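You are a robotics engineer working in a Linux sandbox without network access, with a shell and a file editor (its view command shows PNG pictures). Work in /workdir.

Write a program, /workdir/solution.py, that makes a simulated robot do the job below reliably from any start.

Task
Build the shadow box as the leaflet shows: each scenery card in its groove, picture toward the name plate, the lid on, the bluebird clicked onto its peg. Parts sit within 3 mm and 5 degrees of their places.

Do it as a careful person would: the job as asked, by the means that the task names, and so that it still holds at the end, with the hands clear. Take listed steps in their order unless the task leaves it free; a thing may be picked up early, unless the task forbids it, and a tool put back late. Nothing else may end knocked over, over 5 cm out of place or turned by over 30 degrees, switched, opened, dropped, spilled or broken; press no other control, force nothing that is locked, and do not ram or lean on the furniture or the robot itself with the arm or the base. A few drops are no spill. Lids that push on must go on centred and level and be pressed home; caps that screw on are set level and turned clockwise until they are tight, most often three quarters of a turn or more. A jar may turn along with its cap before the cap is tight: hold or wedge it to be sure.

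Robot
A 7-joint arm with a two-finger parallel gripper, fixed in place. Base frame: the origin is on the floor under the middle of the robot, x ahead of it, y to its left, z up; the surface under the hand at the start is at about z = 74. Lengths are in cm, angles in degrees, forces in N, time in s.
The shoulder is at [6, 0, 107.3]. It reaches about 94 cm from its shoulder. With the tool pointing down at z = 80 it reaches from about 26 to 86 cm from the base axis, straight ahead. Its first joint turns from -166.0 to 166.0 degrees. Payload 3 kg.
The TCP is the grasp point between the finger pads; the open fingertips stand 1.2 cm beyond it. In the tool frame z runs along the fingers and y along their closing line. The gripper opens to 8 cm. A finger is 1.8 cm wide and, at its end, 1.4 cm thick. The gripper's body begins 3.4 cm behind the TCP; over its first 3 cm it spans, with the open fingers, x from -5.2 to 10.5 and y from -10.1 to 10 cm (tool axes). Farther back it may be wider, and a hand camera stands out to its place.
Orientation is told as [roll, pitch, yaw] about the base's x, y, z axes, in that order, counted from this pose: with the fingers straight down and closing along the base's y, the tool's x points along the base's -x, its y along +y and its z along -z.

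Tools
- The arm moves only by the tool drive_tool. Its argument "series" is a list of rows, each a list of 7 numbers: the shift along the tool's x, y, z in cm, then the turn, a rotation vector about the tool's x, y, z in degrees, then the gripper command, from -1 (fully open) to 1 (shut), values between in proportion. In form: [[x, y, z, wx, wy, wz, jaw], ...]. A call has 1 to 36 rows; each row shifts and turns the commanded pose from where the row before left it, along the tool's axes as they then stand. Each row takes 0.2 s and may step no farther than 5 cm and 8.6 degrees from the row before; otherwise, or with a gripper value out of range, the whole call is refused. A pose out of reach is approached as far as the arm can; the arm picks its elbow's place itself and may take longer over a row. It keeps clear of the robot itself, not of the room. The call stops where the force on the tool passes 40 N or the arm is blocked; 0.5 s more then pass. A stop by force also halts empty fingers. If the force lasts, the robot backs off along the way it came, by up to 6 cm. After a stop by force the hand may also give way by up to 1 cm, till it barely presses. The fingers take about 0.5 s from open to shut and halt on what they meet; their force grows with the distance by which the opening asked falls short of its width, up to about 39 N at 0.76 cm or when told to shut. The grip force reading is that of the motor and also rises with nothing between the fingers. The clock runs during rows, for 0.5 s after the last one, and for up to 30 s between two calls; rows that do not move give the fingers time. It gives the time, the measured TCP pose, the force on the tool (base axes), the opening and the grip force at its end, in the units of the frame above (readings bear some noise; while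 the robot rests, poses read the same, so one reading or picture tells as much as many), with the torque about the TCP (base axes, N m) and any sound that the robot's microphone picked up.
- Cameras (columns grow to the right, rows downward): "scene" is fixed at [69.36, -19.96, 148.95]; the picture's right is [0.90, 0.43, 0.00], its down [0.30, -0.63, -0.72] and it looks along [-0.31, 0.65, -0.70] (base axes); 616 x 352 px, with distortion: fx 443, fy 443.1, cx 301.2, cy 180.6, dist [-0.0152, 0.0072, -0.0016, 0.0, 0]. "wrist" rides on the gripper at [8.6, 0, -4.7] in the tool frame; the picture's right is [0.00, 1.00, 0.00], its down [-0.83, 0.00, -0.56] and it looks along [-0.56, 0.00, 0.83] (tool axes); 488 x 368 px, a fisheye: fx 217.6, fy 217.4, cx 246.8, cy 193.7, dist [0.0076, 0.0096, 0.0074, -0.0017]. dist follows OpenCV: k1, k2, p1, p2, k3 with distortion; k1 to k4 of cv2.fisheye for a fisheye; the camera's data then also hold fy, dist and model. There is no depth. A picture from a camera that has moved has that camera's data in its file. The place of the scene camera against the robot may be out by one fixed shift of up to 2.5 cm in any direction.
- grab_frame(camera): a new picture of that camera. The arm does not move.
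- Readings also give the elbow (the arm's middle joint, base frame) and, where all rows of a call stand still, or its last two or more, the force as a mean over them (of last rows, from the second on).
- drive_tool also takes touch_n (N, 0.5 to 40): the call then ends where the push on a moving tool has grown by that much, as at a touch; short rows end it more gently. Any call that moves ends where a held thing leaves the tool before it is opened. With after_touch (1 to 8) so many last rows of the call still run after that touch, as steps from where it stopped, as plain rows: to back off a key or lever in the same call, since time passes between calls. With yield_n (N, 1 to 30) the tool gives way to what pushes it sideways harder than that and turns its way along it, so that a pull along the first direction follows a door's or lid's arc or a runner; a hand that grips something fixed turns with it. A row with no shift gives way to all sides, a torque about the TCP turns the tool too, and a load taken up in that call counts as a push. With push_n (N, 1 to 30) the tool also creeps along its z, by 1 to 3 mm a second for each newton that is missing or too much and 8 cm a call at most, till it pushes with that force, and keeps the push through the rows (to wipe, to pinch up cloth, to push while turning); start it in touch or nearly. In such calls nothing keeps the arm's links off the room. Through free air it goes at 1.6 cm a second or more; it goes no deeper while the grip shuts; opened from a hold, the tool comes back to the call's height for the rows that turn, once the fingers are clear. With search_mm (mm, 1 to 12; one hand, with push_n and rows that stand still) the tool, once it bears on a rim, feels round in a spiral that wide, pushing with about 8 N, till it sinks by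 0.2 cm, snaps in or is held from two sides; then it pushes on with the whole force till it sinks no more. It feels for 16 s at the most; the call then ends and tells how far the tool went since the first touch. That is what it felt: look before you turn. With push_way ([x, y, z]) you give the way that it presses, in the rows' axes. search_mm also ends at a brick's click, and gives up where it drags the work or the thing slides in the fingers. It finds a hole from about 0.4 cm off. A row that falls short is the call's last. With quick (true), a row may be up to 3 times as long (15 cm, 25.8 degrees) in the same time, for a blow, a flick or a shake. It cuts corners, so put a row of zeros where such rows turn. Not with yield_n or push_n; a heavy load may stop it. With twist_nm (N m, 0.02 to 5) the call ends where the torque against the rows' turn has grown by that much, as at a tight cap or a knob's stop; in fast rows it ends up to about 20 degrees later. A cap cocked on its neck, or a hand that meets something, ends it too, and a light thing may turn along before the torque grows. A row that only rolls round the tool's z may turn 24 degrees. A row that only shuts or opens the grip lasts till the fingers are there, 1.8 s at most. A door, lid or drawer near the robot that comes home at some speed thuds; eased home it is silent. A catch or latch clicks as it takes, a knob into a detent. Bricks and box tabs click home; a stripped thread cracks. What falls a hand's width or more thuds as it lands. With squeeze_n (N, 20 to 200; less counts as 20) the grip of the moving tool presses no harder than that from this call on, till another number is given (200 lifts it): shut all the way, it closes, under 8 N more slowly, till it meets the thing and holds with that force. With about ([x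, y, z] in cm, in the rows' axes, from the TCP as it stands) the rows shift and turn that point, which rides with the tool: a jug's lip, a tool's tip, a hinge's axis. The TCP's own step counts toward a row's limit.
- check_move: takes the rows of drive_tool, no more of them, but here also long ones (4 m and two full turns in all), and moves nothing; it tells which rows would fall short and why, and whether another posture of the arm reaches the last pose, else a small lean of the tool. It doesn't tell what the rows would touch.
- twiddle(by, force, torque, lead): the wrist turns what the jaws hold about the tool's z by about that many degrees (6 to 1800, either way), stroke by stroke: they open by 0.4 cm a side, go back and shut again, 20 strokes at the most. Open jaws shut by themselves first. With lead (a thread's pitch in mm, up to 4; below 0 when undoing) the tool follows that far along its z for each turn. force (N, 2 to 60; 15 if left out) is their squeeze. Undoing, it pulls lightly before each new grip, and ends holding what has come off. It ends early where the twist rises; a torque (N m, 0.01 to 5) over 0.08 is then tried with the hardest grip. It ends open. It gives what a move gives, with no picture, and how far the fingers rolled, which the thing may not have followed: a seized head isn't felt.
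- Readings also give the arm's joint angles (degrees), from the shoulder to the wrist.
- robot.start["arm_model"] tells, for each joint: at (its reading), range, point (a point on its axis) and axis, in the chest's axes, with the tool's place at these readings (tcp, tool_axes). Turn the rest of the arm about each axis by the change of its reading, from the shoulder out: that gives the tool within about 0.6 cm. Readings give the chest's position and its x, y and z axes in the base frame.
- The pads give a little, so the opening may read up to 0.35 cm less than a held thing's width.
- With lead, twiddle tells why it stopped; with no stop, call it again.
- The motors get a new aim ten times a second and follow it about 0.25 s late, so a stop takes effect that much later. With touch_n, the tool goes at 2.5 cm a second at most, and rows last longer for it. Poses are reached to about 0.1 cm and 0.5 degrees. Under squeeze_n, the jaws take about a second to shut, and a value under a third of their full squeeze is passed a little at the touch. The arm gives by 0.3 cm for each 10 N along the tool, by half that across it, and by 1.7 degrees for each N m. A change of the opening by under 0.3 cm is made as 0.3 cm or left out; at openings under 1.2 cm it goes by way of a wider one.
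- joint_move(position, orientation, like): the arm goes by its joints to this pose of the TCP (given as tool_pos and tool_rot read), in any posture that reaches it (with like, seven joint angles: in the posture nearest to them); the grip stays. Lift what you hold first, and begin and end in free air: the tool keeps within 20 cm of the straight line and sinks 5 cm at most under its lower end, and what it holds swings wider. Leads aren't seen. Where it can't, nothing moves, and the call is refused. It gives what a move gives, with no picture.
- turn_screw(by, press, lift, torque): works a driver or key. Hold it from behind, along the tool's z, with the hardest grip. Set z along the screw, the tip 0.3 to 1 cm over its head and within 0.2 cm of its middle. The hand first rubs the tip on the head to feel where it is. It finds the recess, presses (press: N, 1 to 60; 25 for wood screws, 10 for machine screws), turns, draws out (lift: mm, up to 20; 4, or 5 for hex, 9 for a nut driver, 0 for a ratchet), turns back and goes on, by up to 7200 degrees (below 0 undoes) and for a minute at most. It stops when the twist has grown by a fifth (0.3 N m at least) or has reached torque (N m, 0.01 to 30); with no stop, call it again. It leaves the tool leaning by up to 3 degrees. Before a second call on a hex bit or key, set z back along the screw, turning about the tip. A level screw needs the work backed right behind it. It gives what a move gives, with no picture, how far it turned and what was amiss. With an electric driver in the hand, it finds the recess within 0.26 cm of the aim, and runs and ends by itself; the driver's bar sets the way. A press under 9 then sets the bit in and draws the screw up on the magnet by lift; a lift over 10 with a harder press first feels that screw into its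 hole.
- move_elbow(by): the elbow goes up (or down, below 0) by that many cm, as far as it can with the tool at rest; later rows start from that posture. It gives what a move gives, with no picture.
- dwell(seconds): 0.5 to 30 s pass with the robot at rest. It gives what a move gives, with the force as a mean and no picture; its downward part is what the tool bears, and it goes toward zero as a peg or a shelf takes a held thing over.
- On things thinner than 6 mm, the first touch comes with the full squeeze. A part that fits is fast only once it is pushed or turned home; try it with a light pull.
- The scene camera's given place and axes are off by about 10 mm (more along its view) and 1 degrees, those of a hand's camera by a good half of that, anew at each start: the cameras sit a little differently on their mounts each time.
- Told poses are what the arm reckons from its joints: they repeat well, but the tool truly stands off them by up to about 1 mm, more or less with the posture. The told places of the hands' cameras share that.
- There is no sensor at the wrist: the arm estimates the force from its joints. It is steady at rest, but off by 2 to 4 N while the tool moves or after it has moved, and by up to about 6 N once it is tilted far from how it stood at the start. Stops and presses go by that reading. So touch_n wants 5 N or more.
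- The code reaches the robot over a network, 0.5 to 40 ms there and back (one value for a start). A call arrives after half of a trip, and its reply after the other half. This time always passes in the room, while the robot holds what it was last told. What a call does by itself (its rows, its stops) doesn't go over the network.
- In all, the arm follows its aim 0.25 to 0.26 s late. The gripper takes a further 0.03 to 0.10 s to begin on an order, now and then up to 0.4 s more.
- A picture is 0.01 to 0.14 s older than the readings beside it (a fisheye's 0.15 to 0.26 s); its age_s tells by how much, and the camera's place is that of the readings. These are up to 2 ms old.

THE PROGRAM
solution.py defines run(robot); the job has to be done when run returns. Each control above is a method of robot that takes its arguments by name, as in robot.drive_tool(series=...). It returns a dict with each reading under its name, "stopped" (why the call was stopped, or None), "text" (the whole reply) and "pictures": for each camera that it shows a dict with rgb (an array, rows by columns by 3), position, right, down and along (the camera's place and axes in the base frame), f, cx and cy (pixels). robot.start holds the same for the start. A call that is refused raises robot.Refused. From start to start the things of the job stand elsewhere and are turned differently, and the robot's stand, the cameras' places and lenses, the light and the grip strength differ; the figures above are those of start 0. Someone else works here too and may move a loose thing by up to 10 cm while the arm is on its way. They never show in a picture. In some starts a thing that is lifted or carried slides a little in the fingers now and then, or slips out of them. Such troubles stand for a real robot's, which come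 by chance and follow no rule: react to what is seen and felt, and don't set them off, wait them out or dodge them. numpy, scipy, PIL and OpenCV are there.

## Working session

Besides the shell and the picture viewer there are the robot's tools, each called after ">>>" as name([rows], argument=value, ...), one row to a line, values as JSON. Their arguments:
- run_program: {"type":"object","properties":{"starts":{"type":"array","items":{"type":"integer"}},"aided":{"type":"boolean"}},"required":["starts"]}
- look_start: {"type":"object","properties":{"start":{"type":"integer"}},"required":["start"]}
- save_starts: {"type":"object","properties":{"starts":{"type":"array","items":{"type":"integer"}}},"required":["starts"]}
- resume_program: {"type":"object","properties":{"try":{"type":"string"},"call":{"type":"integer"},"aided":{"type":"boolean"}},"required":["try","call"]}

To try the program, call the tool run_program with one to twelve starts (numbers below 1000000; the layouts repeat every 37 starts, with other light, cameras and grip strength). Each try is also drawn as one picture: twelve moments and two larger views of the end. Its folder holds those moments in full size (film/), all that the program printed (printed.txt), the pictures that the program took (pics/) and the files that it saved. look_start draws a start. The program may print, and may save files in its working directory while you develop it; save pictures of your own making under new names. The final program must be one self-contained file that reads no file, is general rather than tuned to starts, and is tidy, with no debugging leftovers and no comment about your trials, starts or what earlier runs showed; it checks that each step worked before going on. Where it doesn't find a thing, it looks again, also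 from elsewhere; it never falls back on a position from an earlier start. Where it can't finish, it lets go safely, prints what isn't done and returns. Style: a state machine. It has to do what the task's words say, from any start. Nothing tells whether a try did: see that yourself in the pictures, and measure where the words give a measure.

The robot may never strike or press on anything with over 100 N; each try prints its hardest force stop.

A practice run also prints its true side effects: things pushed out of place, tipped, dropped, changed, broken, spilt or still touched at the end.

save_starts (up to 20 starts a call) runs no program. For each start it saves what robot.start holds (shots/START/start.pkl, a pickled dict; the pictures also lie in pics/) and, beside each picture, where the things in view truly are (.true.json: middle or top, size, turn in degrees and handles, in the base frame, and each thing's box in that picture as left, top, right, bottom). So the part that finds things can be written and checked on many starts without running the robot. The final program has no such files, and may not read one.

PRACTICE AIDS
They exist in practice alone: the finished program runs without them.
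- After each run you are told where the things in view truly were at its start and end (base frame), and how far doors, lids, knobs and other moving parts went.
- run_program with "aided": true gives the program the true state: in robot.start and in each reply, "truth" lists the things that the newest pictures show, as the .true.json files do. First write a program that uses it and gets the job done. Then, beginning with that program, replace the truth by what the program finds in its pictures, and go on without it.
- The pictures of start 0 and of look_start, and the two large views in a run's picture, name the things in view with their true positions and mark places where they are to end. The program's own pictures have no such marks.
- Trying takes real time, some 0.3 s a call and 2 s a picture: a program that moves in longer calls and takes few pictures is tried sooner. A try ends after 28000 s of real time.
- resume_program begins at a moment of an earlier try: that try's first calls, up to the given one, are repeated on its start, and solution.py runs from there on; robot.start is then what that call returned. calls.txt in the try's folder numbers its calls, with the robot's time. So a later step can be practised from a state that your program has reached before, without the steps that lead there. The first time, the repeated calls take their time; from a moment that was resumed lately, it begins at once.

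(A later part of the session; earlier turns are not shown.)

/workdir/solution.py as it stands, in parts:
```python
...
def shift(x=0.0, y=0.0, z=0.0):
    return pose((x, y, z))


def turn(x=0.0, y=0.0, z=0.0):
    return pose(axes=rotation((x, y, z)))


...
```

```bash
cd /workdir && sed -n 1,330p src/80_job.py
```

```text
# ---------------------------------------------------------------- the job

PARTS = (*CARDS, "lid", "bird")


class Job:
    """A state machine: each state is a method that returns the next one. A setback leads to recover."""

    TRIES, STEPS = 12, 150  # for each part

    def __init__(self, robot):
        self.robot = robot
        self.arm = Arm(robot)
        self.bench = Bench(robot, self.arm)
        self.surveyed = False
        self.setbacks, self.steps = Counter(), Counter()
        self.postponed = set()  # cards that wait until the other cards are out of the way
        self.source = None  # where the tool took its load, and the opening it came in with
        self.knocked = self.jammed = False  # since the load was taken: any setback, and one at its seat
        self.tried = []  # where the fingers have gone for a loose thing
        self.unchecked = False  # whether a card has been let go in its groove and not yet been looked at

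    def run(self):
        state = self.survey
        while state:
            task = self.part if self.surveyed else "survey"
            self.steps[task] += 1
            if self.steps[task] == self.STEPS:
                state = self.give_up
            try:
                state = state()
            except (Setback, self.robot.Refused, ValueError) as trouble:
                print(f"{task}: {trouble}")
                self.setbacks[task] += 1
                fallback = self.recover if self.setbacks[task] < self.TRIES else self.give_up
                state = {self.give_up: self.put_down, self.put_down: None, self.withdraw: None}.get(state, fallback)
        missing = [part for part in PARTS if part not in self.bench.placed]
        print("Not done: " + ", ".join(missing) if missing else "The shadow box is built.")

    @property
    def part(self):
        """The part whose turn it is."""
        left = [part for part in PARTS if part not in self.bench.placed]
        return next(iter([part for part in left if part in CARDS and part not in self.postponed] or left), None)

    def next_step(self):
        bench = self.bench
        if self.part in CARDS and bench.load:
            return self.slot_card if by_faces(bench.held) else self.lay_card
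        if self.part in CARDS:
            return self.pick_card if self.part in bench.waiting else self.find_card
        if self.part == "lid":
            return self.seat_lid if bench.load else self.pick_lid
        if self.part == "bird":
            return self.peg_bird if bench.load else self.find_bird
        return self.withdraw

    # ---- handling

    def shut_on(self, solids, place, opening, widths, firmly=True):
        """Shuts the fingers, gently at first, and checks that they meet the width of the thing."""
        arm, bench = self.arm, self.bench
        arm.grip(0, gently=True)
        if firmly and widths[0] < arm.width < widths[1]:
            arm.grip(0)
        if not widths[0] < arm.width < widths[1]:
            arm.grip(opening)
            raise Setback("the fingers did not get hold")
        bench.load, bench.held = solids, inverse(arm.tool) @ place
        self.source, self.knocked, self.jammed = (arm.tool, opening), False, False

    def take(self, solids, place, tool, opening, widths):
        """Comes down to the tool pose with the fingers at this opening, centres the thing with them, and shuts them."""
        self.arm.jaw = 1 - opening / 4
        self.arm.move(shift(z=3) @ tool, step=1.5)
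        if self.arm.feel(self.arm.slid(tool)):
            raise Setback("the fingers met something")
        self.arm.grip(widths[1] + 0.3, gently=True)
        self.shut_on(solids, place, opening, widths)

    def let_go(self, opening):
        self.arm.grip(opening)
        if self.arm.width < opening - 0.5:
            self.arm.grip(0, gently=True)
            raise Setback("the fingers do not open")
        self.bench.load = []

    def put_back(self):
        """Sets the load down where it was taken."""
        tool, opening = self.source
        self.bench.go(shift(z=4) @ tool)
        self.arm.feel(tool, step=0.3)
        self.let_go(opening)

    def refit_load(self, shape, view, leeway, least):
        """Brings up to date how the load sits in the fingers, in which it may have slid down."""
        view.screens = view.screens[:1]
        starts = [shift(z=-slide) @ self.arm.tool @ self.bench.held for slide in (0, 0.6, 1.2, 1.8, 2.4)]
        seen = best_of(fit(shape, start, [view], leeway, (10, 7, 5, 3, 2, 2)) for start in starts)
        if seen.score > least:
            self.bench.held = inverse(self.arm.tool) @ seen.pose
        return seen.score > least

    def clear_for(self, grip, spare=0.2):
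        """Whether the hand can come to this grip on the loose card along its fingers, and from above."""
        bench, back = self.bench, grip.tool @ shift(z=-4)
        return (self.arm.reaches(grip.tool, back, shift(z=12) @ grip.tool)
                and bench.over_ground(PALM + WRIST, grip.tool) > 0.5
                and all(bench.hand_room(grip.opening, grip.tool @ shift(z=-z), self.part) > spare for z in (0, 2))
                and bench.room(finger_solids(0.2), grip.tool, self.part) > 0.2
                and all(bench.hand_room(grip.opening, shift(z=z) @ back) > spare + 0.1 for z in (0, 4)))

    def first_in_reach(self, grips):
        """The first of the grips that the arm can get to; those at places that were tried before come last."""
        if self.tried:
            grips = sorted(islice(grips, 40), key=lambda g: sum(norm(g.tool[:3, 3] - p) < 1.5 for p in self.tried))
        return next((grip for grip in islice(grips, 14) if self.bench.can_go(grip.tool)), None)

    # ---- finding things, at the start and after a setback

    def survey(self):
        bench = self.bench
        bench.mount, bench.frame, bench.lid, bench.bird, bench.waiting = np.eye(4), None, None, None, {}
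        bench.board = search_board([View(picture) for picture in self.robot.start["pictures"].values()])
        if self.setbacks["survey"] > 1:
            bench.board = search_board(bench.sweep())
        views = bench.overview(self.fresh_spin("survey"))
        bench.find_board(views)
        bench.balance(views)
        bench.search_frame(views)
        bench.calibrate(views)
        bench.track_board(views)
        bench.find_table(views)
        bench.sort_cards(CARDS, [shift(x, y) for x, y in STANDS])
        self.surveyed = True
        bench.search_lid(views, [0])
        bench.spot_bird(views)
        return self.next_step

    def fresh_spin(self, step):
        """Each new try looks from another side."""
        return (0, -45, -135, 45, -90)[self.setbacks[step] % 5]

    def recover(self):
        """Gets the hand clear, and finds the board, the frame, the lid and the bird anew."""
        arm, bench, self.knocked = self.arm, self.bench, True
        if bench.load and arm.width < SHUT:
            bench.load = []
            if self.part in CARDS:
                card = arm.tool @ bench.held
                below = flat(*apply(card, CARD_MIDDLE)[:2], bench.board[2, 3], yaw_of(card))
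                bench.fallen[self.part] = below @ turn(x=90) @ pose(-CARD_MIDDLE)
        with suppress(Setback):
            if not bench.load:
                if arm.jaw == 1:
                    arm.grip(min(arm.width + NARROW, 8))
                arm.move(arm.tool @ shift(z=-2), step=0.7)
            arm.rise(4)
        arm.unroll()
        if not self.surveyed:
            return self.survey
        bench.untwist()
        bench.go(shift(z=1) @ arm.tool)
        if not bench.load:
            arm.jaw = -1.0
        if not (bench.load or self.unchecked):
            self.postponed.clear()
        views = bench.overview(self.fresh_spin(self.part))
        bench.track_board(views)
        if "lid" in bench.placed:
            bench.search_lid(views, [LID_SEAT])
            bench.frame = bench.frame_under_lid()
        else:
            bench.search_frame(views)
            if not (bench.load and self.part == "lid"):
                bench.search_lid(views, [0, LID_SEAT] if self.part == "lid" else [0])
        if self.part and not (bench.load and self.part == "bird"):
            bench.spot_bird(views)
        return self.next_step

    def give_up(self):
        if self.bench.load:
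            self.put_back()
        return self.withdraw

    def put_down(self):
        """Lets go of the load right here, on whatever is under it."""
        arm = self.arm
        if arm.width > SHUT:
            arm.feel(shift(z=TABLE_LEVEL + 2 - arm.tool[2, 3]) @ arm.tool)
        self.let_go(min(arm.width + 2, 8))
        return self.withdraw

    def withdraw(self):
        self.arm.rise(6)
        self.bench.go(shift(z=1) @ self.arm.tool)
        return None

    # ---- the cards

    def choose_stand_grip(self, card):
        """The plainest grip that is in reach: how the fingers tip the card, and the tool's pose on it."""
        arm, bench, colour = self.arm, self.bench, self.part
        near, groove = np.sign(apply(inverse(card), arm.shoulder)), bench.groove(colour)
        spins = sorted((0, 180), key=lambda spin: max(abs(arm.roll(T @ plain_grip(spin))) for T in (card, groove)))
        for side, (tip, offset, lean), spin in product((near[0], -near[0]), STAND_GRIPS, spins):
            tipped, grip = turn(x=-near[1] * tip), plain_grip(spin)
            if lean:
                grip = CARD_TOP @ shift(x=side * offset, z=-0.3) @ turn(y=side * lean) @ turn(z=spin) @ FLIP
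            tool = card @ tipped @ grip
            if (arm.reaches(tool, shift(z=14.5) @ tool) and bench.hand_room(2.4, tool, colour) > 0.55
                    and bench.room(finger_solids(0.2), tool, colour) > 0.2
                    and bench.can_go(tool, shift(z=14.5) @ tool, groove @ plain_grip(spin))):
                return tipped, grip
        raise Setback("the card is out of reach")

    def pick_card(self):
        arm, bench, colour = self.arm, self.bench, self.part
        bench.untwist()
        card = bench.board @ bench.waiting[colour]
        tipped, grip = self.choose_stand_grip(card)
        near = np.sign(apply(inverse(card), arm.shoulder)[1])
        arm.jaw = -1.0
        views = [bench.look_from(card @ shift(y=near * 6.5, z=8) @ grip)]
        arm.move(card @ shift(y=near * 2.5, z=7) @ grip)
        views.append(bench.look())
        screens = bench.obstacles(colour, "stands")
        costs = dict(zip(bench.waiting, face_costs(card, bench.waiting, views, screens, STAND_LEANS)[0]))
        if min(costs.values()) < min(costs[colour] - 0.15, 0.35):
            bench.sort_cards(list(bench.waiting), list(bench.waiting.values()))
            raise Setback("another card is in this stand")
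        seen = best_of(fit(CARD_SHAPES[colour], card @ turn(x=lean), views, (1, 0.1, 0.05, 3, 0.05, 1), (6, 4, 3, 2, 2),
                           screens) for lean in STAND_LEANS)
        if seen.score < 0.55:
            bench.fallen[colour] = bench.board @ bench.waiting.pop(colour)
            raise Setback("the card is not in its stand")
        front, back = face_costs(seen.pose, [colour], views, screens)[:, 0]
        if back < front - 0.2:
            bench.waiting[colour] = bench.waiting[colour] @ turn(z=180)
            raise Setback("the card faces the other way")
        card = upright(seen.pose @ shift(z=STAND_HEIGHT / 2)) @ shift(z=-STAND_HEIGHT / 2) @ tipped
        self.take([card_solid(colour)], card, card @ grip, 2.4, CARD_FACES)
        bench.held = centred(bench.held)
        del bench.waiting[colour]
        arm.move(card @ shift(z=2.2) @ inverse(card) @ arm.tool, step=0.5)
        return self.slot_card

    def regrip_card(self):
        """Stands the card on the mat, loose between the fingers, and slides these along it to a better grip."""
        arm, bench, colour = self.arm, self.bench, self.part
        stance, grip = next_regrip(bench.held)
        ends = arm.tool[:3, 3], bench.frame[:3, 3]

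        def bother(card):
            return sum(norm(apply(card, CARD_MIDDLE) - end) for end in ends) / 10 + abs(arm.roll(card @ grip)) / 60

        def suits(card, spare):
            tools = card @ inverse(bench.held), card @ grip
            return (beyond_mat(apply(card, corners_of(bench.load)), bench.board).max() < -1
                    and all(arm.stretch(T) < 71 - 2 * spare and abs(arm.roll(T)) < 170 - 14 * spare for T in tools)
                    and bench.room(bench.load, card) > spare
                    and all(bench.hand_room(NARROW, T) > 0.6 * spare for T in tools) and bench.can_go(*tools))

        cards = sorted((spot @ turn(z=yaw) @ stance for spot in bench.mat_spots(2.5) for yaw in range(0, 360, 15)),
                       key=bother)
        card = next((card for spare in (2.5, 1.5, 0.9) for card in cards if suits(card, spare)), None)
        if card is None:
            raise Setback("there is no room to stand the card")
        bench.go(shift(z=4) @ card @ inverse(bench.held))
        touched = arm.feel(shift(z=-5.5) @ arm.tool, step=0.3)
        spot = upright(arm.tool @ bench.held @ inverse(stance))
        if not touched or spot[2, 3] - bench.board[2, 3] > 2.4:
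            raise Setback("the card does not stand on the mat")
        spot[2, 3] = bench.board[2, 3]
        source = self.source
        self.let_go(NARROW)
        bench.fallen[colour] = card = spot @ stance
        deeper = min(apply(card, corners_of([card_solid(colour)]))[:, 2].max() - arm.tool[2, 3], 0)
        arm.move(shift(z=deeper) @ arm.tool, card @ grip, step=1)
        self.shut_on([card_solid(colour)], card, NARROW, CARD_FACES)
        bench.held, self.source = centred(bench.held), source
        del bench.fallen[colour]
        return self.slot_card

    def slot_card(self):
        """The card has little play between the walls, so it goes in aslant, one lower corner after the other."""
        arm, bench, colour = self.arm, self.bench, self.part
        depth, near = FRAME_HEIGHT - FRAME_FLOOR, np.sign(apply(inverse(bench.frame), arm.shoulder)[0])
        corner = shift(x=near * CARD_WIDTH / 2)

        def tool_for(height, aside=0.0, slant=0.0):
            card = shift(near * aside, 0, height) @ corner @ turn(y=near * slant) @ inverse(corner)
            return bench.groove(colour) @ card @ inverse(bench.held)

        def height():
            return (arm.tool @ bench.held)[2, 3] - bench.groove(colour)[2, 3]

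        if not is_plain(bench.held):
            return self.regrip_card
        view = bench.look_from(tool_for(depth + 3) @ shift(x=-4))
        bench.track_frame(view)
        view.screens = []
        seen = (fit_knocked_card if self.knocked else fit_held_card)(view, arm.tool @ bench.held, colour)
        if seen.score > 0.33:
            bench.held = inverse(arm.tool) @ seen.pose
        if self.jammed or not is_plain(bench.held):
            return self.regrip_card
        arm.move(tool_for(depth + 1.5, -0.3, 8), step=2)
        bench.track_frame(bench.look())
        tip, middle = (bench.held @ corner)[:3, 3], apply(bench.held, CARD_MIDDLE)
        end = max(CARD_HEIGHT - 0.6 - inverse(bench.held)[2, 3], 0.1)  # the fingers are wider further up
        stuck = (arm.feel(*(arm.slid(tool_for(depth + z, -0.3, 8), tip) for z in (1.2, -0.9)), force=10, step=0.25)
                 or arm.feel(tool_for(depth - 0.9, 0.1, 8), tool_for(depth - 1.3, 0.2), force=10, step=0.25)
                 or arm.feel(*(arm.slid(tool_for(z), middle) for z in (depth - 1.8, end)), force=10))
        if stuck and height() > end + 2.3:
            self.jammed = True
            arm.rise(depth + 2 - height())
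            raise Setback("the card does not go into its groove")
        self.let_go(NARROW)
        bench.fallen[colour], self.unchecked = bench.groove(colour), True
        arm.rise(8)
        return self.check_card

    def check_card(self):
        """Looks from the name plate's side for the card's picture, down in its groove."""
        arm, bench, colour = self.arm, self.bench, self.part
        above, groove = arm.tool, bench.groove(colour)
        screens = [(FRAME.solids + bench.slotted(), bench.frame)]
```

```bash
cd /workdir && sed -n 330,764p src/80_job.py
```

```text
        screens = [(FRAME.solids + bench.slotted(), bench.frame)]
        for forward in (6, 4, 8):
            arm.move(pose(-forward * bench.frame[:3, 1]) @ above)
            view, self.unchecked = bench.look(), False
            front, back = face_costs(groove, [colour], [view])[:, 0]
            card = groove @ turn(z=180 * (back < front))
            seen = fit(CARD_SHAPES[colour], card, [view], (0.1, 0.05, 0.5, 0.3, 0.3, 0.3), (4, 3, 2), screens)
            if seen.score > 0.5 and abs(difference(card, seen.pose)[2]) < 0.4:
                if front < back:
                    del bench.fallen[colour]
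                    bench.placed.append(colour)
                    self.tried = []
                    return self.next_step
                if back < front - 0.3:
                    bench.fallen[colour] = card
                    return self.lift_card
        raise Setback("the card is not in its groove")

    # ---- a card that has got loose

    def find_card(self):
        arm, bench, colour = self.arm, self.bench, self.part
        arm.jaw = -1.0
        if not self.unchecked:
            bench.search_card(colour, self.fresh_spin(colour))
        card, groove = bench.fallen[colour], bench.groove(colour)
        miss = difference(groove, turned_like(card, groove))
        if self.unchecked or norm(miss[:3]) < 0.4 and norm(miss[3:]) < 4:
            above = [shift(z=8) @ groove @ plain_grip(spin) for spin in (0, 180)]
            bench.go(min(above, key=lambda T: abs(arm.roll(T))))
            return self.check_card
        for x, y in STANDS:
            along, across, up = difference(bench.board @ shift(x, y), card)[:3]
            if abs(along) < 4.5 and abs(across) < 0.5 and up < 0.8 and lean_of(card) < 5:
                del bench.fallen[colour]
                bench.waiting[colour] = turned_like(shift(x + along, y), inverse(bench.board) @ card)
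                return self.pick_card
        return self.lift_card

    def free_face_grips(self, card, spare=0.2):
        """The grips by the faces that have room, and that lead on to the groove."""
        arm, bench, colour = self.arm, self.bench, self.part
        return (grip for grip in face_grips(colour, card)
                if arm.reaches(bench.groove(colour) @ plain_grip(spin_of(grip.held)))
                and gap(PALM + WRIST, np.eye(4), [card_solid(colour)], grip.held) > 0.3
                and bench.over_ground(finger_solids(grip.opening), grip.tool) > 0.1
                and all(self.clear_for(grip._replace(tool=T), spare) for T in (grip.tool, before_edge(card, grip)))
                and all(bench.hand_room(0.2, T, colour) > spare for T in swing_path(card, grip)))

    def lift_card(self):
        """Takes the loose card by its faces, if there is room for that."""
        arm, bench, colour = self.arm, self.bench, self.part
        card = bench.fallen[colour]
        grip = self.first_in_reach(self.free_face_grips(card))
        if grip is None and not (self.tried and bench.waiting):
            grip = self.first_in_reach(self.free_face_grips(card, spare=-0.1))
        if grip is None:
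            return self.slide_card if colour == "blue" else self.pinch_card
        arm.jaw = 1 - grip.opening / 4
        self.tried.append(grip.tool[:3, 3])
        before = before_edge(card, grip)
        bench.go(before @ shift(z=-4))
        arm.move(before @ shift(z=-1.5), step=1)
        if arm.feel(before, force=6, step=0.2) or arm.feel(grip.tool, force=6, step=0.2):
            raise Setback("the fingers met something")
        arm.grip(0, gently=True)
        if not SHUT < arm.width < 1.4 * grip.width + 0.3:
            arm.grip(grip.opening)
            raise Setback("the fingers did not get hold")
        arm.move(*swing_path(card, grip), step=0.5)
        self.shut_on([card_solid(colour)], arm.tool @ grip.held, grip.opening, CARD_FACES)
        self.source = grip.tool, grip.opening
        del bench.fallen[colour]
        arm.rise(3)
        return self.slot_card

    def postpone_card(self):
        """Makes room by letting the cards in the stands go first; those that this one leans on stay longest."""
        bench, colour = self.bench, self.part
        body, cards, waiting = [card_solid(colour)], bench.cards(), set(bench.waiting)
        if not waiting:
            raise Setback("there is no way to take the card")
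        props = sorted((name for name in waiting if gap(body, cards[colour], body, cards[name]) < 0.5),
                       key=lambda name: norm(apply(cards[name], CARD_MIDDLE) - apply(cards[colour], CARD_TOP[:3, 3])))
        self.postponed = self.postponed - waiting | {colour, *props[:len(waiting) - 1]}
        return self.next_step

    def choose_slide(self, card, lying):
        """The tool's poses for sliding the card to a place at the table's edge where it can be taken; or None."""
        arm, bench, colour = self.arm, self.bench, self.part
        column = [box((-CARD_WIDTH / 2, CARD_WIDTH / 2), (-3, 3), (0, CARD_HEIGHT))]
        on_stands = lowest([card_solid(colour)], card) > bench.board[2, 3] + STAND_HEIGHT - 0.4
        passed = (colour, "stands") if on_stands else (colour,)
        point = apply(card, CARD_MIDDLE) + CARD_THICKNESS / 2 * UP
        tools = [pose(point, arm.axes_at(point, spin, (0, 0, 0))) @ turn(y=lean) @ shift(z=-1.2 - abs(lean) / 60)
                 for lean in (0, 22, -22) for spin in sorted(range(-180, 91, 15), key=lambda spin: abs(spin + 45))]
        ends = []
        for ways in ways_to_edge(lying, bench.table):
            shifts, end = [np.eye(4), *arm.lines(np.eye(4), ways, 1.5)], ways[-1] @ lying
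            rooms = np.minimum([bench.room(column, T @ lying, *passed) for T in shifts], 0.5)
            if (norm(ways[-1][:3, 3]) < 0.6 or abs(apply(inverse(bench.board) @ end, CARD_MIDDLE)[0]) > 37
                    or rooms[-1] < 0.5 or np.any(rooms < np.maximum.accumulate(rooms) - 0.2)
                    or any(np.allclose(end, other) for other in ends)):
                continue
            tool = next((tool for tool in tools if arm.reaches(*(T @ tool for T in shifts))
                         and all(bench.hand_room(0, T @ tool, colour, "stands") > 0.5 for T in shifts)), None)
            if tool is not None and bench.can_go(tool, ways[-1] @ tool):
                if self.first_in_reach(self.free_face_grips(tipped_off(end, bench.board, bench.table))):
                    return [tool, *(way @ tool for way in ways)]
                ends.append(end)
        return None

    def slide_card(self):
        """Slides the lying card under the fingertips till it juts out over the table's edge."""
        arm, bench, colour = self.arm, self.bench, self.part
        card = bench.fallen[colour]
        lying = laid_flat(card, bench.board)
        path = self.choose_slide(card, lying) if abs(card[2, 1]) > 0.9 else None
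        if path is None:
            return self.postpone_card
        arm.jaw = 1.0
        bench.go(shift(z=2.5) @ path[0])
        if not arm.feel(shift(z=-1) @ path[0], force=6, step=0.25):
            raise Setback("the card is not where it was")
        arm.wipe(*(T @ inverse(path[0]) @ arm.tool for T in path[1:]))
        bench.fallen[colour] = tipped_off(path[-1] @ inverse(path[0]) @ lying, bench.board, bench.table)
        arm.rise(2)
        return self.recover

    def pinch_card(self):
        """Lifts the lying card by one of its borders."""
        arm, bench, colour = self.arm, self.bench, self.part
        card = bench.fallen[colour]
        free = (grip for grip in border_pinches(colour, card, bench.board)
                if gap(PALM + WRIST, grip.tool, [card_solid(colour)], card) > 0.3 and self.clear_for(grip))
        grip = self.first_in_reach(free)
        if grip is None:
            return self.postpone_card
        arm.jaw = 1 - grip.opening / 4
        self.tried.append(grip.tool[:3, 3])
        bench.go(grip.tool @ shift(z=-4))
        arm.move(grip.tool @ shift(z=-1.8), step=1)
        arm.feel(arm.slid(grip.tool @ shift(z=-1)), arm.slid(shift(z=-0.4) @ grip.tool), force=6, step=0.15)
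        if arm.tool[2, 3] > grip.tool[2, 3] + 0.4:
            raise Setback("the fingers met something")
        self.shut_on(pierced_card(colour), card, grip.opening, (CARD_STILE - 0.35, grip.width + 0.3), firmly=False)
        del bench.fallen[colour]
        arm.rise(4)
        return self.lay_card

    def lay_card(self):
        """Lays the pinched card on top of the frame, where the fingers can get at its faces."""
        arm, bench, colour = self.arm, self.bench, self.part
        opening, choices = self.source[1], []

        def tool_over(perch):
            tool = perch @ inverse(bench.held)
            return next((shift(z=z) @ tool for z in np.arange(0.2, 1.5, 0.1)
                         if bench.hand_room(opening, shift(z=z) @ tool) > 0.1), None)

        for index, perch in enumerate(perches(bench.frame, arm.tool @ bench.held)):
            tool = tool_over(perch)
            grip = tool is not None and arm.reaches(tool, shift(z=6) @ tool) and next(self.free_face_grips(perch), None)
            if grip:
                choices.append((grip.cost + tool[2, 3] + abs(arm.roll(tool)) / 200, index, tool, perch))
        for _, _, tool, perch in sorted(choices):
            if bench.can_go(tool) and self.first_in_reach(self.free_face_grips(perch)):
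                break
        else:
            raise Setback("there is no way to lay the card on the frame")
        frame = bench.frame
        bench.track_frame(bench.look_from(shift(z=5) @ tool))
        tool, perch = (bench.frame @ inverse(frame) @ T for T in (tool, perch))
        arm.move(shift(z=1.5) @ tool, step=1)
        arm.feel(arm.slid(tool), step=0.25)
        self.let_go(opening)
        bench.fallen[colour] = perch
        arm.move(arm.tool @ shift(z=-3), step=0.7)
        return self.find_card

    # ---- the lid

    def lid_seat(self):
        """Of the two ways round that the held lid can go on, the one that suits the arm."""
        seats = [self.bench.frame @ shift(z=LID_SEAT) @ turn(z=flip) for flip in (0, 180)]
        return min(seats, key=lambda seat: abs(self.arm.roll(seat @ inverse(self.bench.held))))

    def choose_lid_grip(self):
        """A grip on the lid's block, across or along it, and the width that goes with it."""
        arm, bench = self.arm, self.bench
        choices = []
        for spin, lean in product((90, 270, 0, 180), (0, 14, -14, 26, -26)):
            grip = shift(z=abs(lean) / 70) @ LID_GRIP @ turn(z=spin) @ FLIP @ turn(y=lean)
            width, tool = 2.2 if spin % 180 else 4.8, bench.lid @ grip
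            seats = [bench.frame @ shift(z=LID_SEAT + 8) @ turn(z=flip) @ grip for flip in (0, 180)]
            if arm.reaches(tool, shift(z=14.5) @ tool) and any(map(arm.reaches, seats)):
                room = min(bench.hand_room(width + 2.4, shift(z=z) @ tool, "lid") for z in (0, 5))
                if room > 0.5:
                    merit = min(room, 2.5) - abs(arm.roll(tool)) / 200 - width / 5 - abs(lean) / 10
                    choices.append((merit, grip, width))
        if not choices:
            raise Setback("the lid is out of reach")
        return max(choices, key=lambda choice: choice[0])[1:]

    def pick_lid(self):
        arm, bench = self.arm, self.bench
        bench.untwist()
        grip, width = self.choose_lid_grip()
        arm.jaw = -1.0
        bench.track_lid(bench.look_from(shift(z=13) @ bench.lid @ grip))
        arm.move(shift(z=5) @ bench.lid @ grip, step=2)
        bench.track_lid(bench.look())
        self.take(LID.solids, bench.lid, bench.lid @ grip, width + 2.4, (width - 0.4, width + 0.3))
        bench.lid = None
        arm.rise(3)
        return self.seat_lid

    def seat_lid(self):
        arm, bench = self.arm, self.bench

        def tool_for(height):
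            return shift(z=height) @ self.lid_seat() @ inverse(bench.held)

        def height():
            return (arm.tool @ bench.held)[2, 3] - self.lid_seat()[2, 3]

        def refit(view):
            if not self.refit_load(LID, view, (0.5, 0.5, 0.5, 5, 5, 5), 0.5):
                bench.held = bench.held @ shift(z=-2)
                self.put_back()
                raise Setback("the lid does not sit in the fingers as it did")

        refit(bench.look_from(tool_for(8)))
        bench.track_frame(bench.look())
        arm.move(tool_for(2.5), step=2)
        refit(bench.look())
        arm.feel(*(arm.slid(tool_for(z), bench.held[:3, 3]) for z in (1.6, -1.0)), step=0.25)
        if height() > 0.4:
            refit(bench.look())
        if height() > 0.4:
            arm.seek(4)
        if height() > 0.4:
            raise Setback("the lid does not go on")
        arm.press(20)
        self.let_go(arm.width + 2)
        bench.lid = self.lid_seat()
        arm.rise(9)
        bench.track_lid(bench.look())
        miss = difference(self.lid_seat(), bench.lid)
        if abs(miss[2]) > 0.35 or norm(miss[3:5]) > 1.5:
            raise Setback("the lid is not level on the frame")
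        bench.frame = bench.frame_under_lid()
        bench.placed.append("lid")
        return self.next_step

    # ---- the bird

    def bird_seat(self):
        return flat(*apply(self.bench.lid, (0, 0, LID_BLOCK)), yaw_of(self.bench.frame_under_lid()))

    def find_bird(self):
        self.arm.jaw = -1.0
        self.bench.untwist()
        self.bench.search_bird()
        if lean_of(self.bench.bird) < 20:
            return self.pick_bird
        return self.tip_bird if abs(self.bench.bird[2, 1]) < 0.4 else self.pinch_bird

    def tip_bird(self):
        """Nudges the bird, which has come to rest on its edge, over onto its side."""
        arm, bench = self.arm, self.bench
        corners = apply(bench.bird, corners_of(BIRD.solids))
        level = corners[:, 2].min() + 2.4
        point, choices = np.array([*corners[corners[:, 2] > level].mean(0)[:2], level]), []
        for side, spin, lean in product((1, -1), range(-180, 91, 30), (0, 25, -25)):
            way = side * unit(bench.bird[:3, 1] * (1, 1, 0))
            tool = pose(point, arm.axes_at(point, spin, (0, 0, 0))) @ turn(y=lean) @ shift(z=-1.2)
            path, landing = [pose(far * way) @ tool for far in (-3.3, 0.9)], pose(2.5 * way) @ bench.bird
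            room = min(bench.hand_room(0, shift(z=z) @ T, "bird") for T in path for z in (0, 6))
            if room > 0.5 and arm.reaches(*path):
                merit = (min(room, 2) + min(bench.room(BIRD_BULK, landing, "bird"), 6) - abs(lean) / 25
                         - abs(arm.roll(tool)) / 150 - max(beyond_mat(landing[None, :3, 3], bench.board)[0], -4))
                choices.append((merit, path, landing))
        choices.sort(key=lambda choice: -choice[0])
        _, path, landing = next((choice for choice in choices if bench.can_go(*choice[1])), (0, None, None))
        if path is None:
            raise Setback("the bird is out of reach")
        arm.jaw = 1.0
        bench.go(shift(z=4) @ path[0])
        if arm.feel(*path, step=0.3):
            raise Setback("the fingers met something")
        arm.rise(4)
        bench.expect_bird(landing)
        return self.find_bird

    def free_pinches(self, grips):
        """Of these grips on the bird, the ones that have room; the best first."""
        arm, choices = self.arm, []
        for grip in grips:
            if arm.reaches(grip.tool, shift(z=15) @ grip.tool):
                room = min(self.bench.hand_room(grip.opening, shift(z=z) @ grip.tool, "bird") for z in (0, 5, 10))
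                strain = abs(arm.roll(grip.tool)) / 150 + max(arm.stretch(grip.tool) - 64, 0) / 4
                choices += [grip._replace(cost=grip.cost - min(room, 3) / 2 + strain)] * bool(room > 0.7)
        return sorted(choices, key=lambda grip: grip.cost)

    def pinch_bird(self):
        arm, bench = self.arm, self.bench
        for askew in (False, True) if lean_of(bench.bird) > 20 else (True,):
            if grip := self.first_in_reach(self.free_pinches(bird_pinches(bench.bird, bench.board, askew))):
                break
        else:
            raise Setback("the bird is out of reach")
        view = bench.look_from(shift(z=5) @ grip.tool)
        seen = fit(BIRD, bench.bird, [view], (0.3, 0.3, 0.1, 3, 3, 3), (6, 4, 3, 2, 2), bench.obstacles("bird"))
        if seen.score < 0.5:
            raise Setback("the bird is not where it was")
        self.take(BIRD.solids, bench.bird, grip.tool, grip.opening, grip.width)
        bench.bird = None
        arm.rise(4)
        return self.set_down_bird

    def set_down_bird(self):
        """Stands the bird on a free part of the mat, or, where this grip cannot, lays it there."""
        arm, bench = self.arm, self.bench
        self.refit_load(BIRD, bench.look(), (0.3, 0.3, 0.3, 8, 8, 8), 0.5)
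        rest = standing(bench.held, 22)
        next_grips = [Grip(0, BIRD_GRIP @ turn(z=spin) @ FLIP, None, 4, None) for spin in (0, 180)]
        if rest is None:
            bird = arm.tool @ bench.held
            rest = resting(turn(z=-yaw_of(bird)) @ pose(axes=bird[:3, :3]), bench.held)
            lying = shift(z=1.2) @ turn(x=np.copysign(BIRD_LYING, rest[2, 1]))
            next_grips = [g for g in bird_pinches(lying, np.eye(4)) if standing(g.held, 14) is not None]
        grip = rest @ inverse(bench.held)

        def bother(spot):
            crosswise = abs(np.cross(spot[:3, 0], unit(spot[:3, 3] - arm.shoulder))[2])
            return (5 * crosswise + abs(arm.roll(spot @ grip)) / 150 + abs(arm.stretch(spot @ grip) - 55) / 10
                    - min(norm(spot[:2, 3] - bench.frame[:2, 3]), 30) / 4)

        def suits(spot):
            return (arm.reaches(spot @ grip) and bench.room(BIRD_BULK, spot) > 5
                    and bench.hand_room(7.5, spot @ grip) > 1.5
                    and self.free_pinches(g._replace(tool=spot @ g.tool) for g in next_grips)
                    and bench.can_go(spot @ grip))

        spots = sorted((spot @ turn(z=yaw) for spot in bench.mat_spots(8) for yaw in range(0, 360, 15)), key=bother)
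        spot = next(filter(suits, spots), None)
        if spot is None:
            raise Setback("there is no room to set the bird down")
        bench.go(shift(z=3) @ spot @ grip)
        arm.feel(arm.slid(spot @ grip), step=0.3)
        if arm.tool[2, 3] - (spot @ grip)[2, 3] > 1.6:
            raise Setback("something is in the way on the mat")
        self.let_go(7.5)
        bench.expect_bird(arm.tool @ bench.held)
        arm.rise(5)
        return self.find_bird

    def pick_bird(self):
        """Takes the standing bird from above by its flat sides."""
        arm, bench = self.arm, self.bench
        bird = upright(bench.bird)
        grips = [BIRD_GRIP @ turn(z=spin) @ FLIP for spin in (0, 180)]
        grip = min(grips, key=lambda g: max(100, *(abs(arm.roll(T @ g)) for T in (bird, bench.frame))))
        if bench.hand_room(4, bird @ grip, "bird", "lid") < 0.5:
            return self.pinch_bird
        view = bench.look_from(shift(z=5) @ bird @ grip)
        seen = fit(BIRD, bird, [view], (0.5, 0.5, 0.05, 0.1, 0.1, 5), (6, 4, 3, 2, 2))
        if seen.score < 0.5:
            raise Setback("the bird is not where it was")
        bird = upright(seen.pose)
        self.take(BIRD.solids, bird, bird @ grip, 4, (1.0, 1.7))
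        bench.held, bench.bird = centred(bench.held), None
        if norm(difference(self.bird_seat(), bird)[:3]) < 0.6:
            return self.press_bird
        arm.rise(3)
        return self.peg_bird

    def peg_bird(self):
        arm, bench = self.arm, self.bench

        def tool_for(height):
            return shift(z=height) @ self.bird_seat() @ inverse(bench.held)

        def correct(view):
            bench.track_lid(view)
            self.refit_load(BIRD, view, (0.02, 0.02, 0.3, 0.3, 0.5, 0.3), 0.45)

        def on_peg():
            return arm.heard("snap", "click") or difference(self.bird_seat(), arm.tool @ bench.held)[2] < 0.65

        if self.jammed or not by_faces(bench.held) or lean_of(bench.held @ FLIP) > 15:
            return self.set_down_bird
        correct(bench.look_from(tool_for(7)))
        arm.move(tool_for(2.6), step=2)
        correct(bench.look())
        arm.sounds.clear()
        arm.feel(*(arm.slid(tool_for(z), bench.held[:3, 3]) for z in (1.6, -0.6)), step=0.2)
        if not on_peg():
            arm.seek(4)
        if not on_peg():
            self.jammed = True
            raise Setback("the socket does not find the peg")
        return self.press_bird

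    def press_bird(self):
        arm, bench = self.arm, self.bench
        askew = difference(self.bird_seat(), arm.tool @ bench.held)[5]
        if abs(askew) > 2:
            arm.move(arm.tool @ turn(z=askew))
        for force in (16, 24, 32):
            if not arm.heard("snap", "click"):
                arm.press(force)
        arm.press(8)
        self.let_go(4)
        bench.expect_bird(self.bird_seat())
        arm.rise(8)
        return self.check_bird

    def check_bird(self):
        arm, bench = self.arm, self.bench
        spin = arm.spin_and_tilt(arm.tool)[0]
        views = [bench.look_from(arm.gaze(apply(bench.bird, (0, 0, 2)), 18, spin, sideways)) for sideways in (20, -20)]
        bench.track_lid(views[-1])
        seen = fit(BIRD, self.bird_seat(), views, (0.3, 0.3, 0.3, 3, 3, 5), (6, 4, 3, 2, 2))
        miss = difference(self.bird_seat(), seen.pose)
        in_place = seen.score > 0.5 and norm(miss[:2]) < 0.3 and abs(miss[2]) < 0.45 and norm(miss[3:]) < 5
        if not (in_place and arm.heard("snap", "click")):
            raise Setback("the bird is not clicked onto its peg")
        bench.placed.append("bird")
        return self.next_step


def run(robot):
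    Job(robot).run()
```

```bash
cd /workdir && grep -n "edges = \[middle" -B14 -A22 src/50_match.py
```

```text
235-                    for light, sheen in ((1, 0), (1.4, 0), (1.4, 45))], axis=0)
236-    front, back = (np.clip(12 * (np.minimum(bench, most) - unlike), -1, 1)
237-                   for unlike, most in ((front, 0.45), (unlikeness(view.rgb, CARD_BACK_LIT), 0.2)))
238-    rows, columns = front.shape
239-    ground = view.on_level(grid(np.arange(0, columns, 3), np.arange(0, rows, 3), 0)[:, :2], board[2, 3])
240-    plain = view.shows(ground, screens) & np.all(np.abs(apply(inverse(board), ground)[:, :2]) < (50, 19), axis=1)
241-    plain = cv2.erode(np.uint8(plain).reshape(-1, len(front[0, ::3])), np.ones((3, 3)))
242-    plain = cv2.resize(plain, (columns, rows), interpolation=cv2.INTER_NEAREST)
243-    return np.float32(np.maximum(front, np.minimum(back, 0.2 + plain)))
244-
245-
246-def search_table_edge(views, board, screens):
247-    """The line at which the table's colour ends on the robot's side: a pose with y toward the board."""
248-    middle = board @ shift(y=-BOARD_WIDTH / 2, z=-BOARD_THICKNESS)
249:    edges = [middle @ shift(y=-margin) @ turn(z=yaw) for margin in np.arange(1, 14, 0.1) for yaw in np.arange(-8, 8, 0.4)]
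250-    outer, inner = (np.array([apply(edge, grid(np.arange(-40, 41, 2), y, 0)) for edge in edges]) for y in (-0.3, 0.3))
251-    total, weight = 0, 20
252-    for view in views:
253-        step = np.subtract(*(unlikeness(view.sample(view.pixels(points)), TABLE) for points in (outer, inner)))
254-        seen = view.shows(inner, screens)
255-        total, weight = total + np.sum(seen * np.tanh(6 * step), 1), weight + seen.sum(1)
256-    best = np.argmax(total / weight)
257-    return Sighting(edges[best], total[best] / weight[best], weight[best])
258-
259-
260-def search_card(colour, views, board, spot, screens):
261-    """Likely poses of a card that lies or leans anyhow near the spot: random ones, bred for a good match."""
262-    cell, count, kept, random = 0.5, 10000, 120, np.random.default_rng(len(views))
263-    span, levels = np.arange(-22, 22, cell), np.arange(-1.5, 15, cell)
264-    points = grid(span, span, levels) + (*spot[:2], board[2, 3])
265-    votes = np.mean([view.sample(view.pixels(points), card_evidence(view, colour, board, screens))
266-                     * view.shows(points, screens) for view in views], axis=0)
267-    votes[np.any(np.abs(apply(inverse(board), points)[:, :2]) > (52, 22), axis=1)] = 0
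268-    field = np.pad(votes.reshape(len(span), len(span), -1).transpose(1, 0, 2), 1)
269-    blurred = gaussian_filter(np.maximum(field - 0.2, 0), 1)  # thin borders are easier to hit in this one
270-    odds = np.exp(8 * votes.astype(float))
271-
```

```bash
cd /workdir && python3 - <<'E'
p='src/50_match.py'
s=open(p).read()
old="    edges = [middle @ shift(y=-margin) @ turn(z=yaw) for margin in np.arange(1, 14, 0.1) for yaw in np.arange(-8, 8, 0.4)]\n"
new="    edges = [middle @ shift(y=-margin) @ turn(z=yaw)\n             for margin in np.arange(1, 14, 0.1) for yaw in np.arange(-8, 8, 0.4)]\n"
assert old in s
open(p,'w').write(s.replace(old,new))
E
work/build.sh final && awk 'length>120' solution.py; python3 -c "
for s in range(3000,3037): print(s, s%37, end='; ')"
```

```text
2444 solution.py
3000 3; 3001 4; 3002 5; 3003 6; 3004 7; 3005 8; 3006 9; 3007 10; 3008 11; 3009 12; 3010 13; 3011 14; 3012 15; 3013 16; 3014 17; 3015 18; 3016 19; 3017 20; 3018 21; 3019 22; 3020 23; 3021 24; 3022 25; 3023 26; 3024 27; 3025 28; 3026 29; 3027 30; 3028 31; 3029 32; 3030 33; 3031 34; 3032 35; 3033 36; 3034 0; 3035 1; 3036 2; 
```

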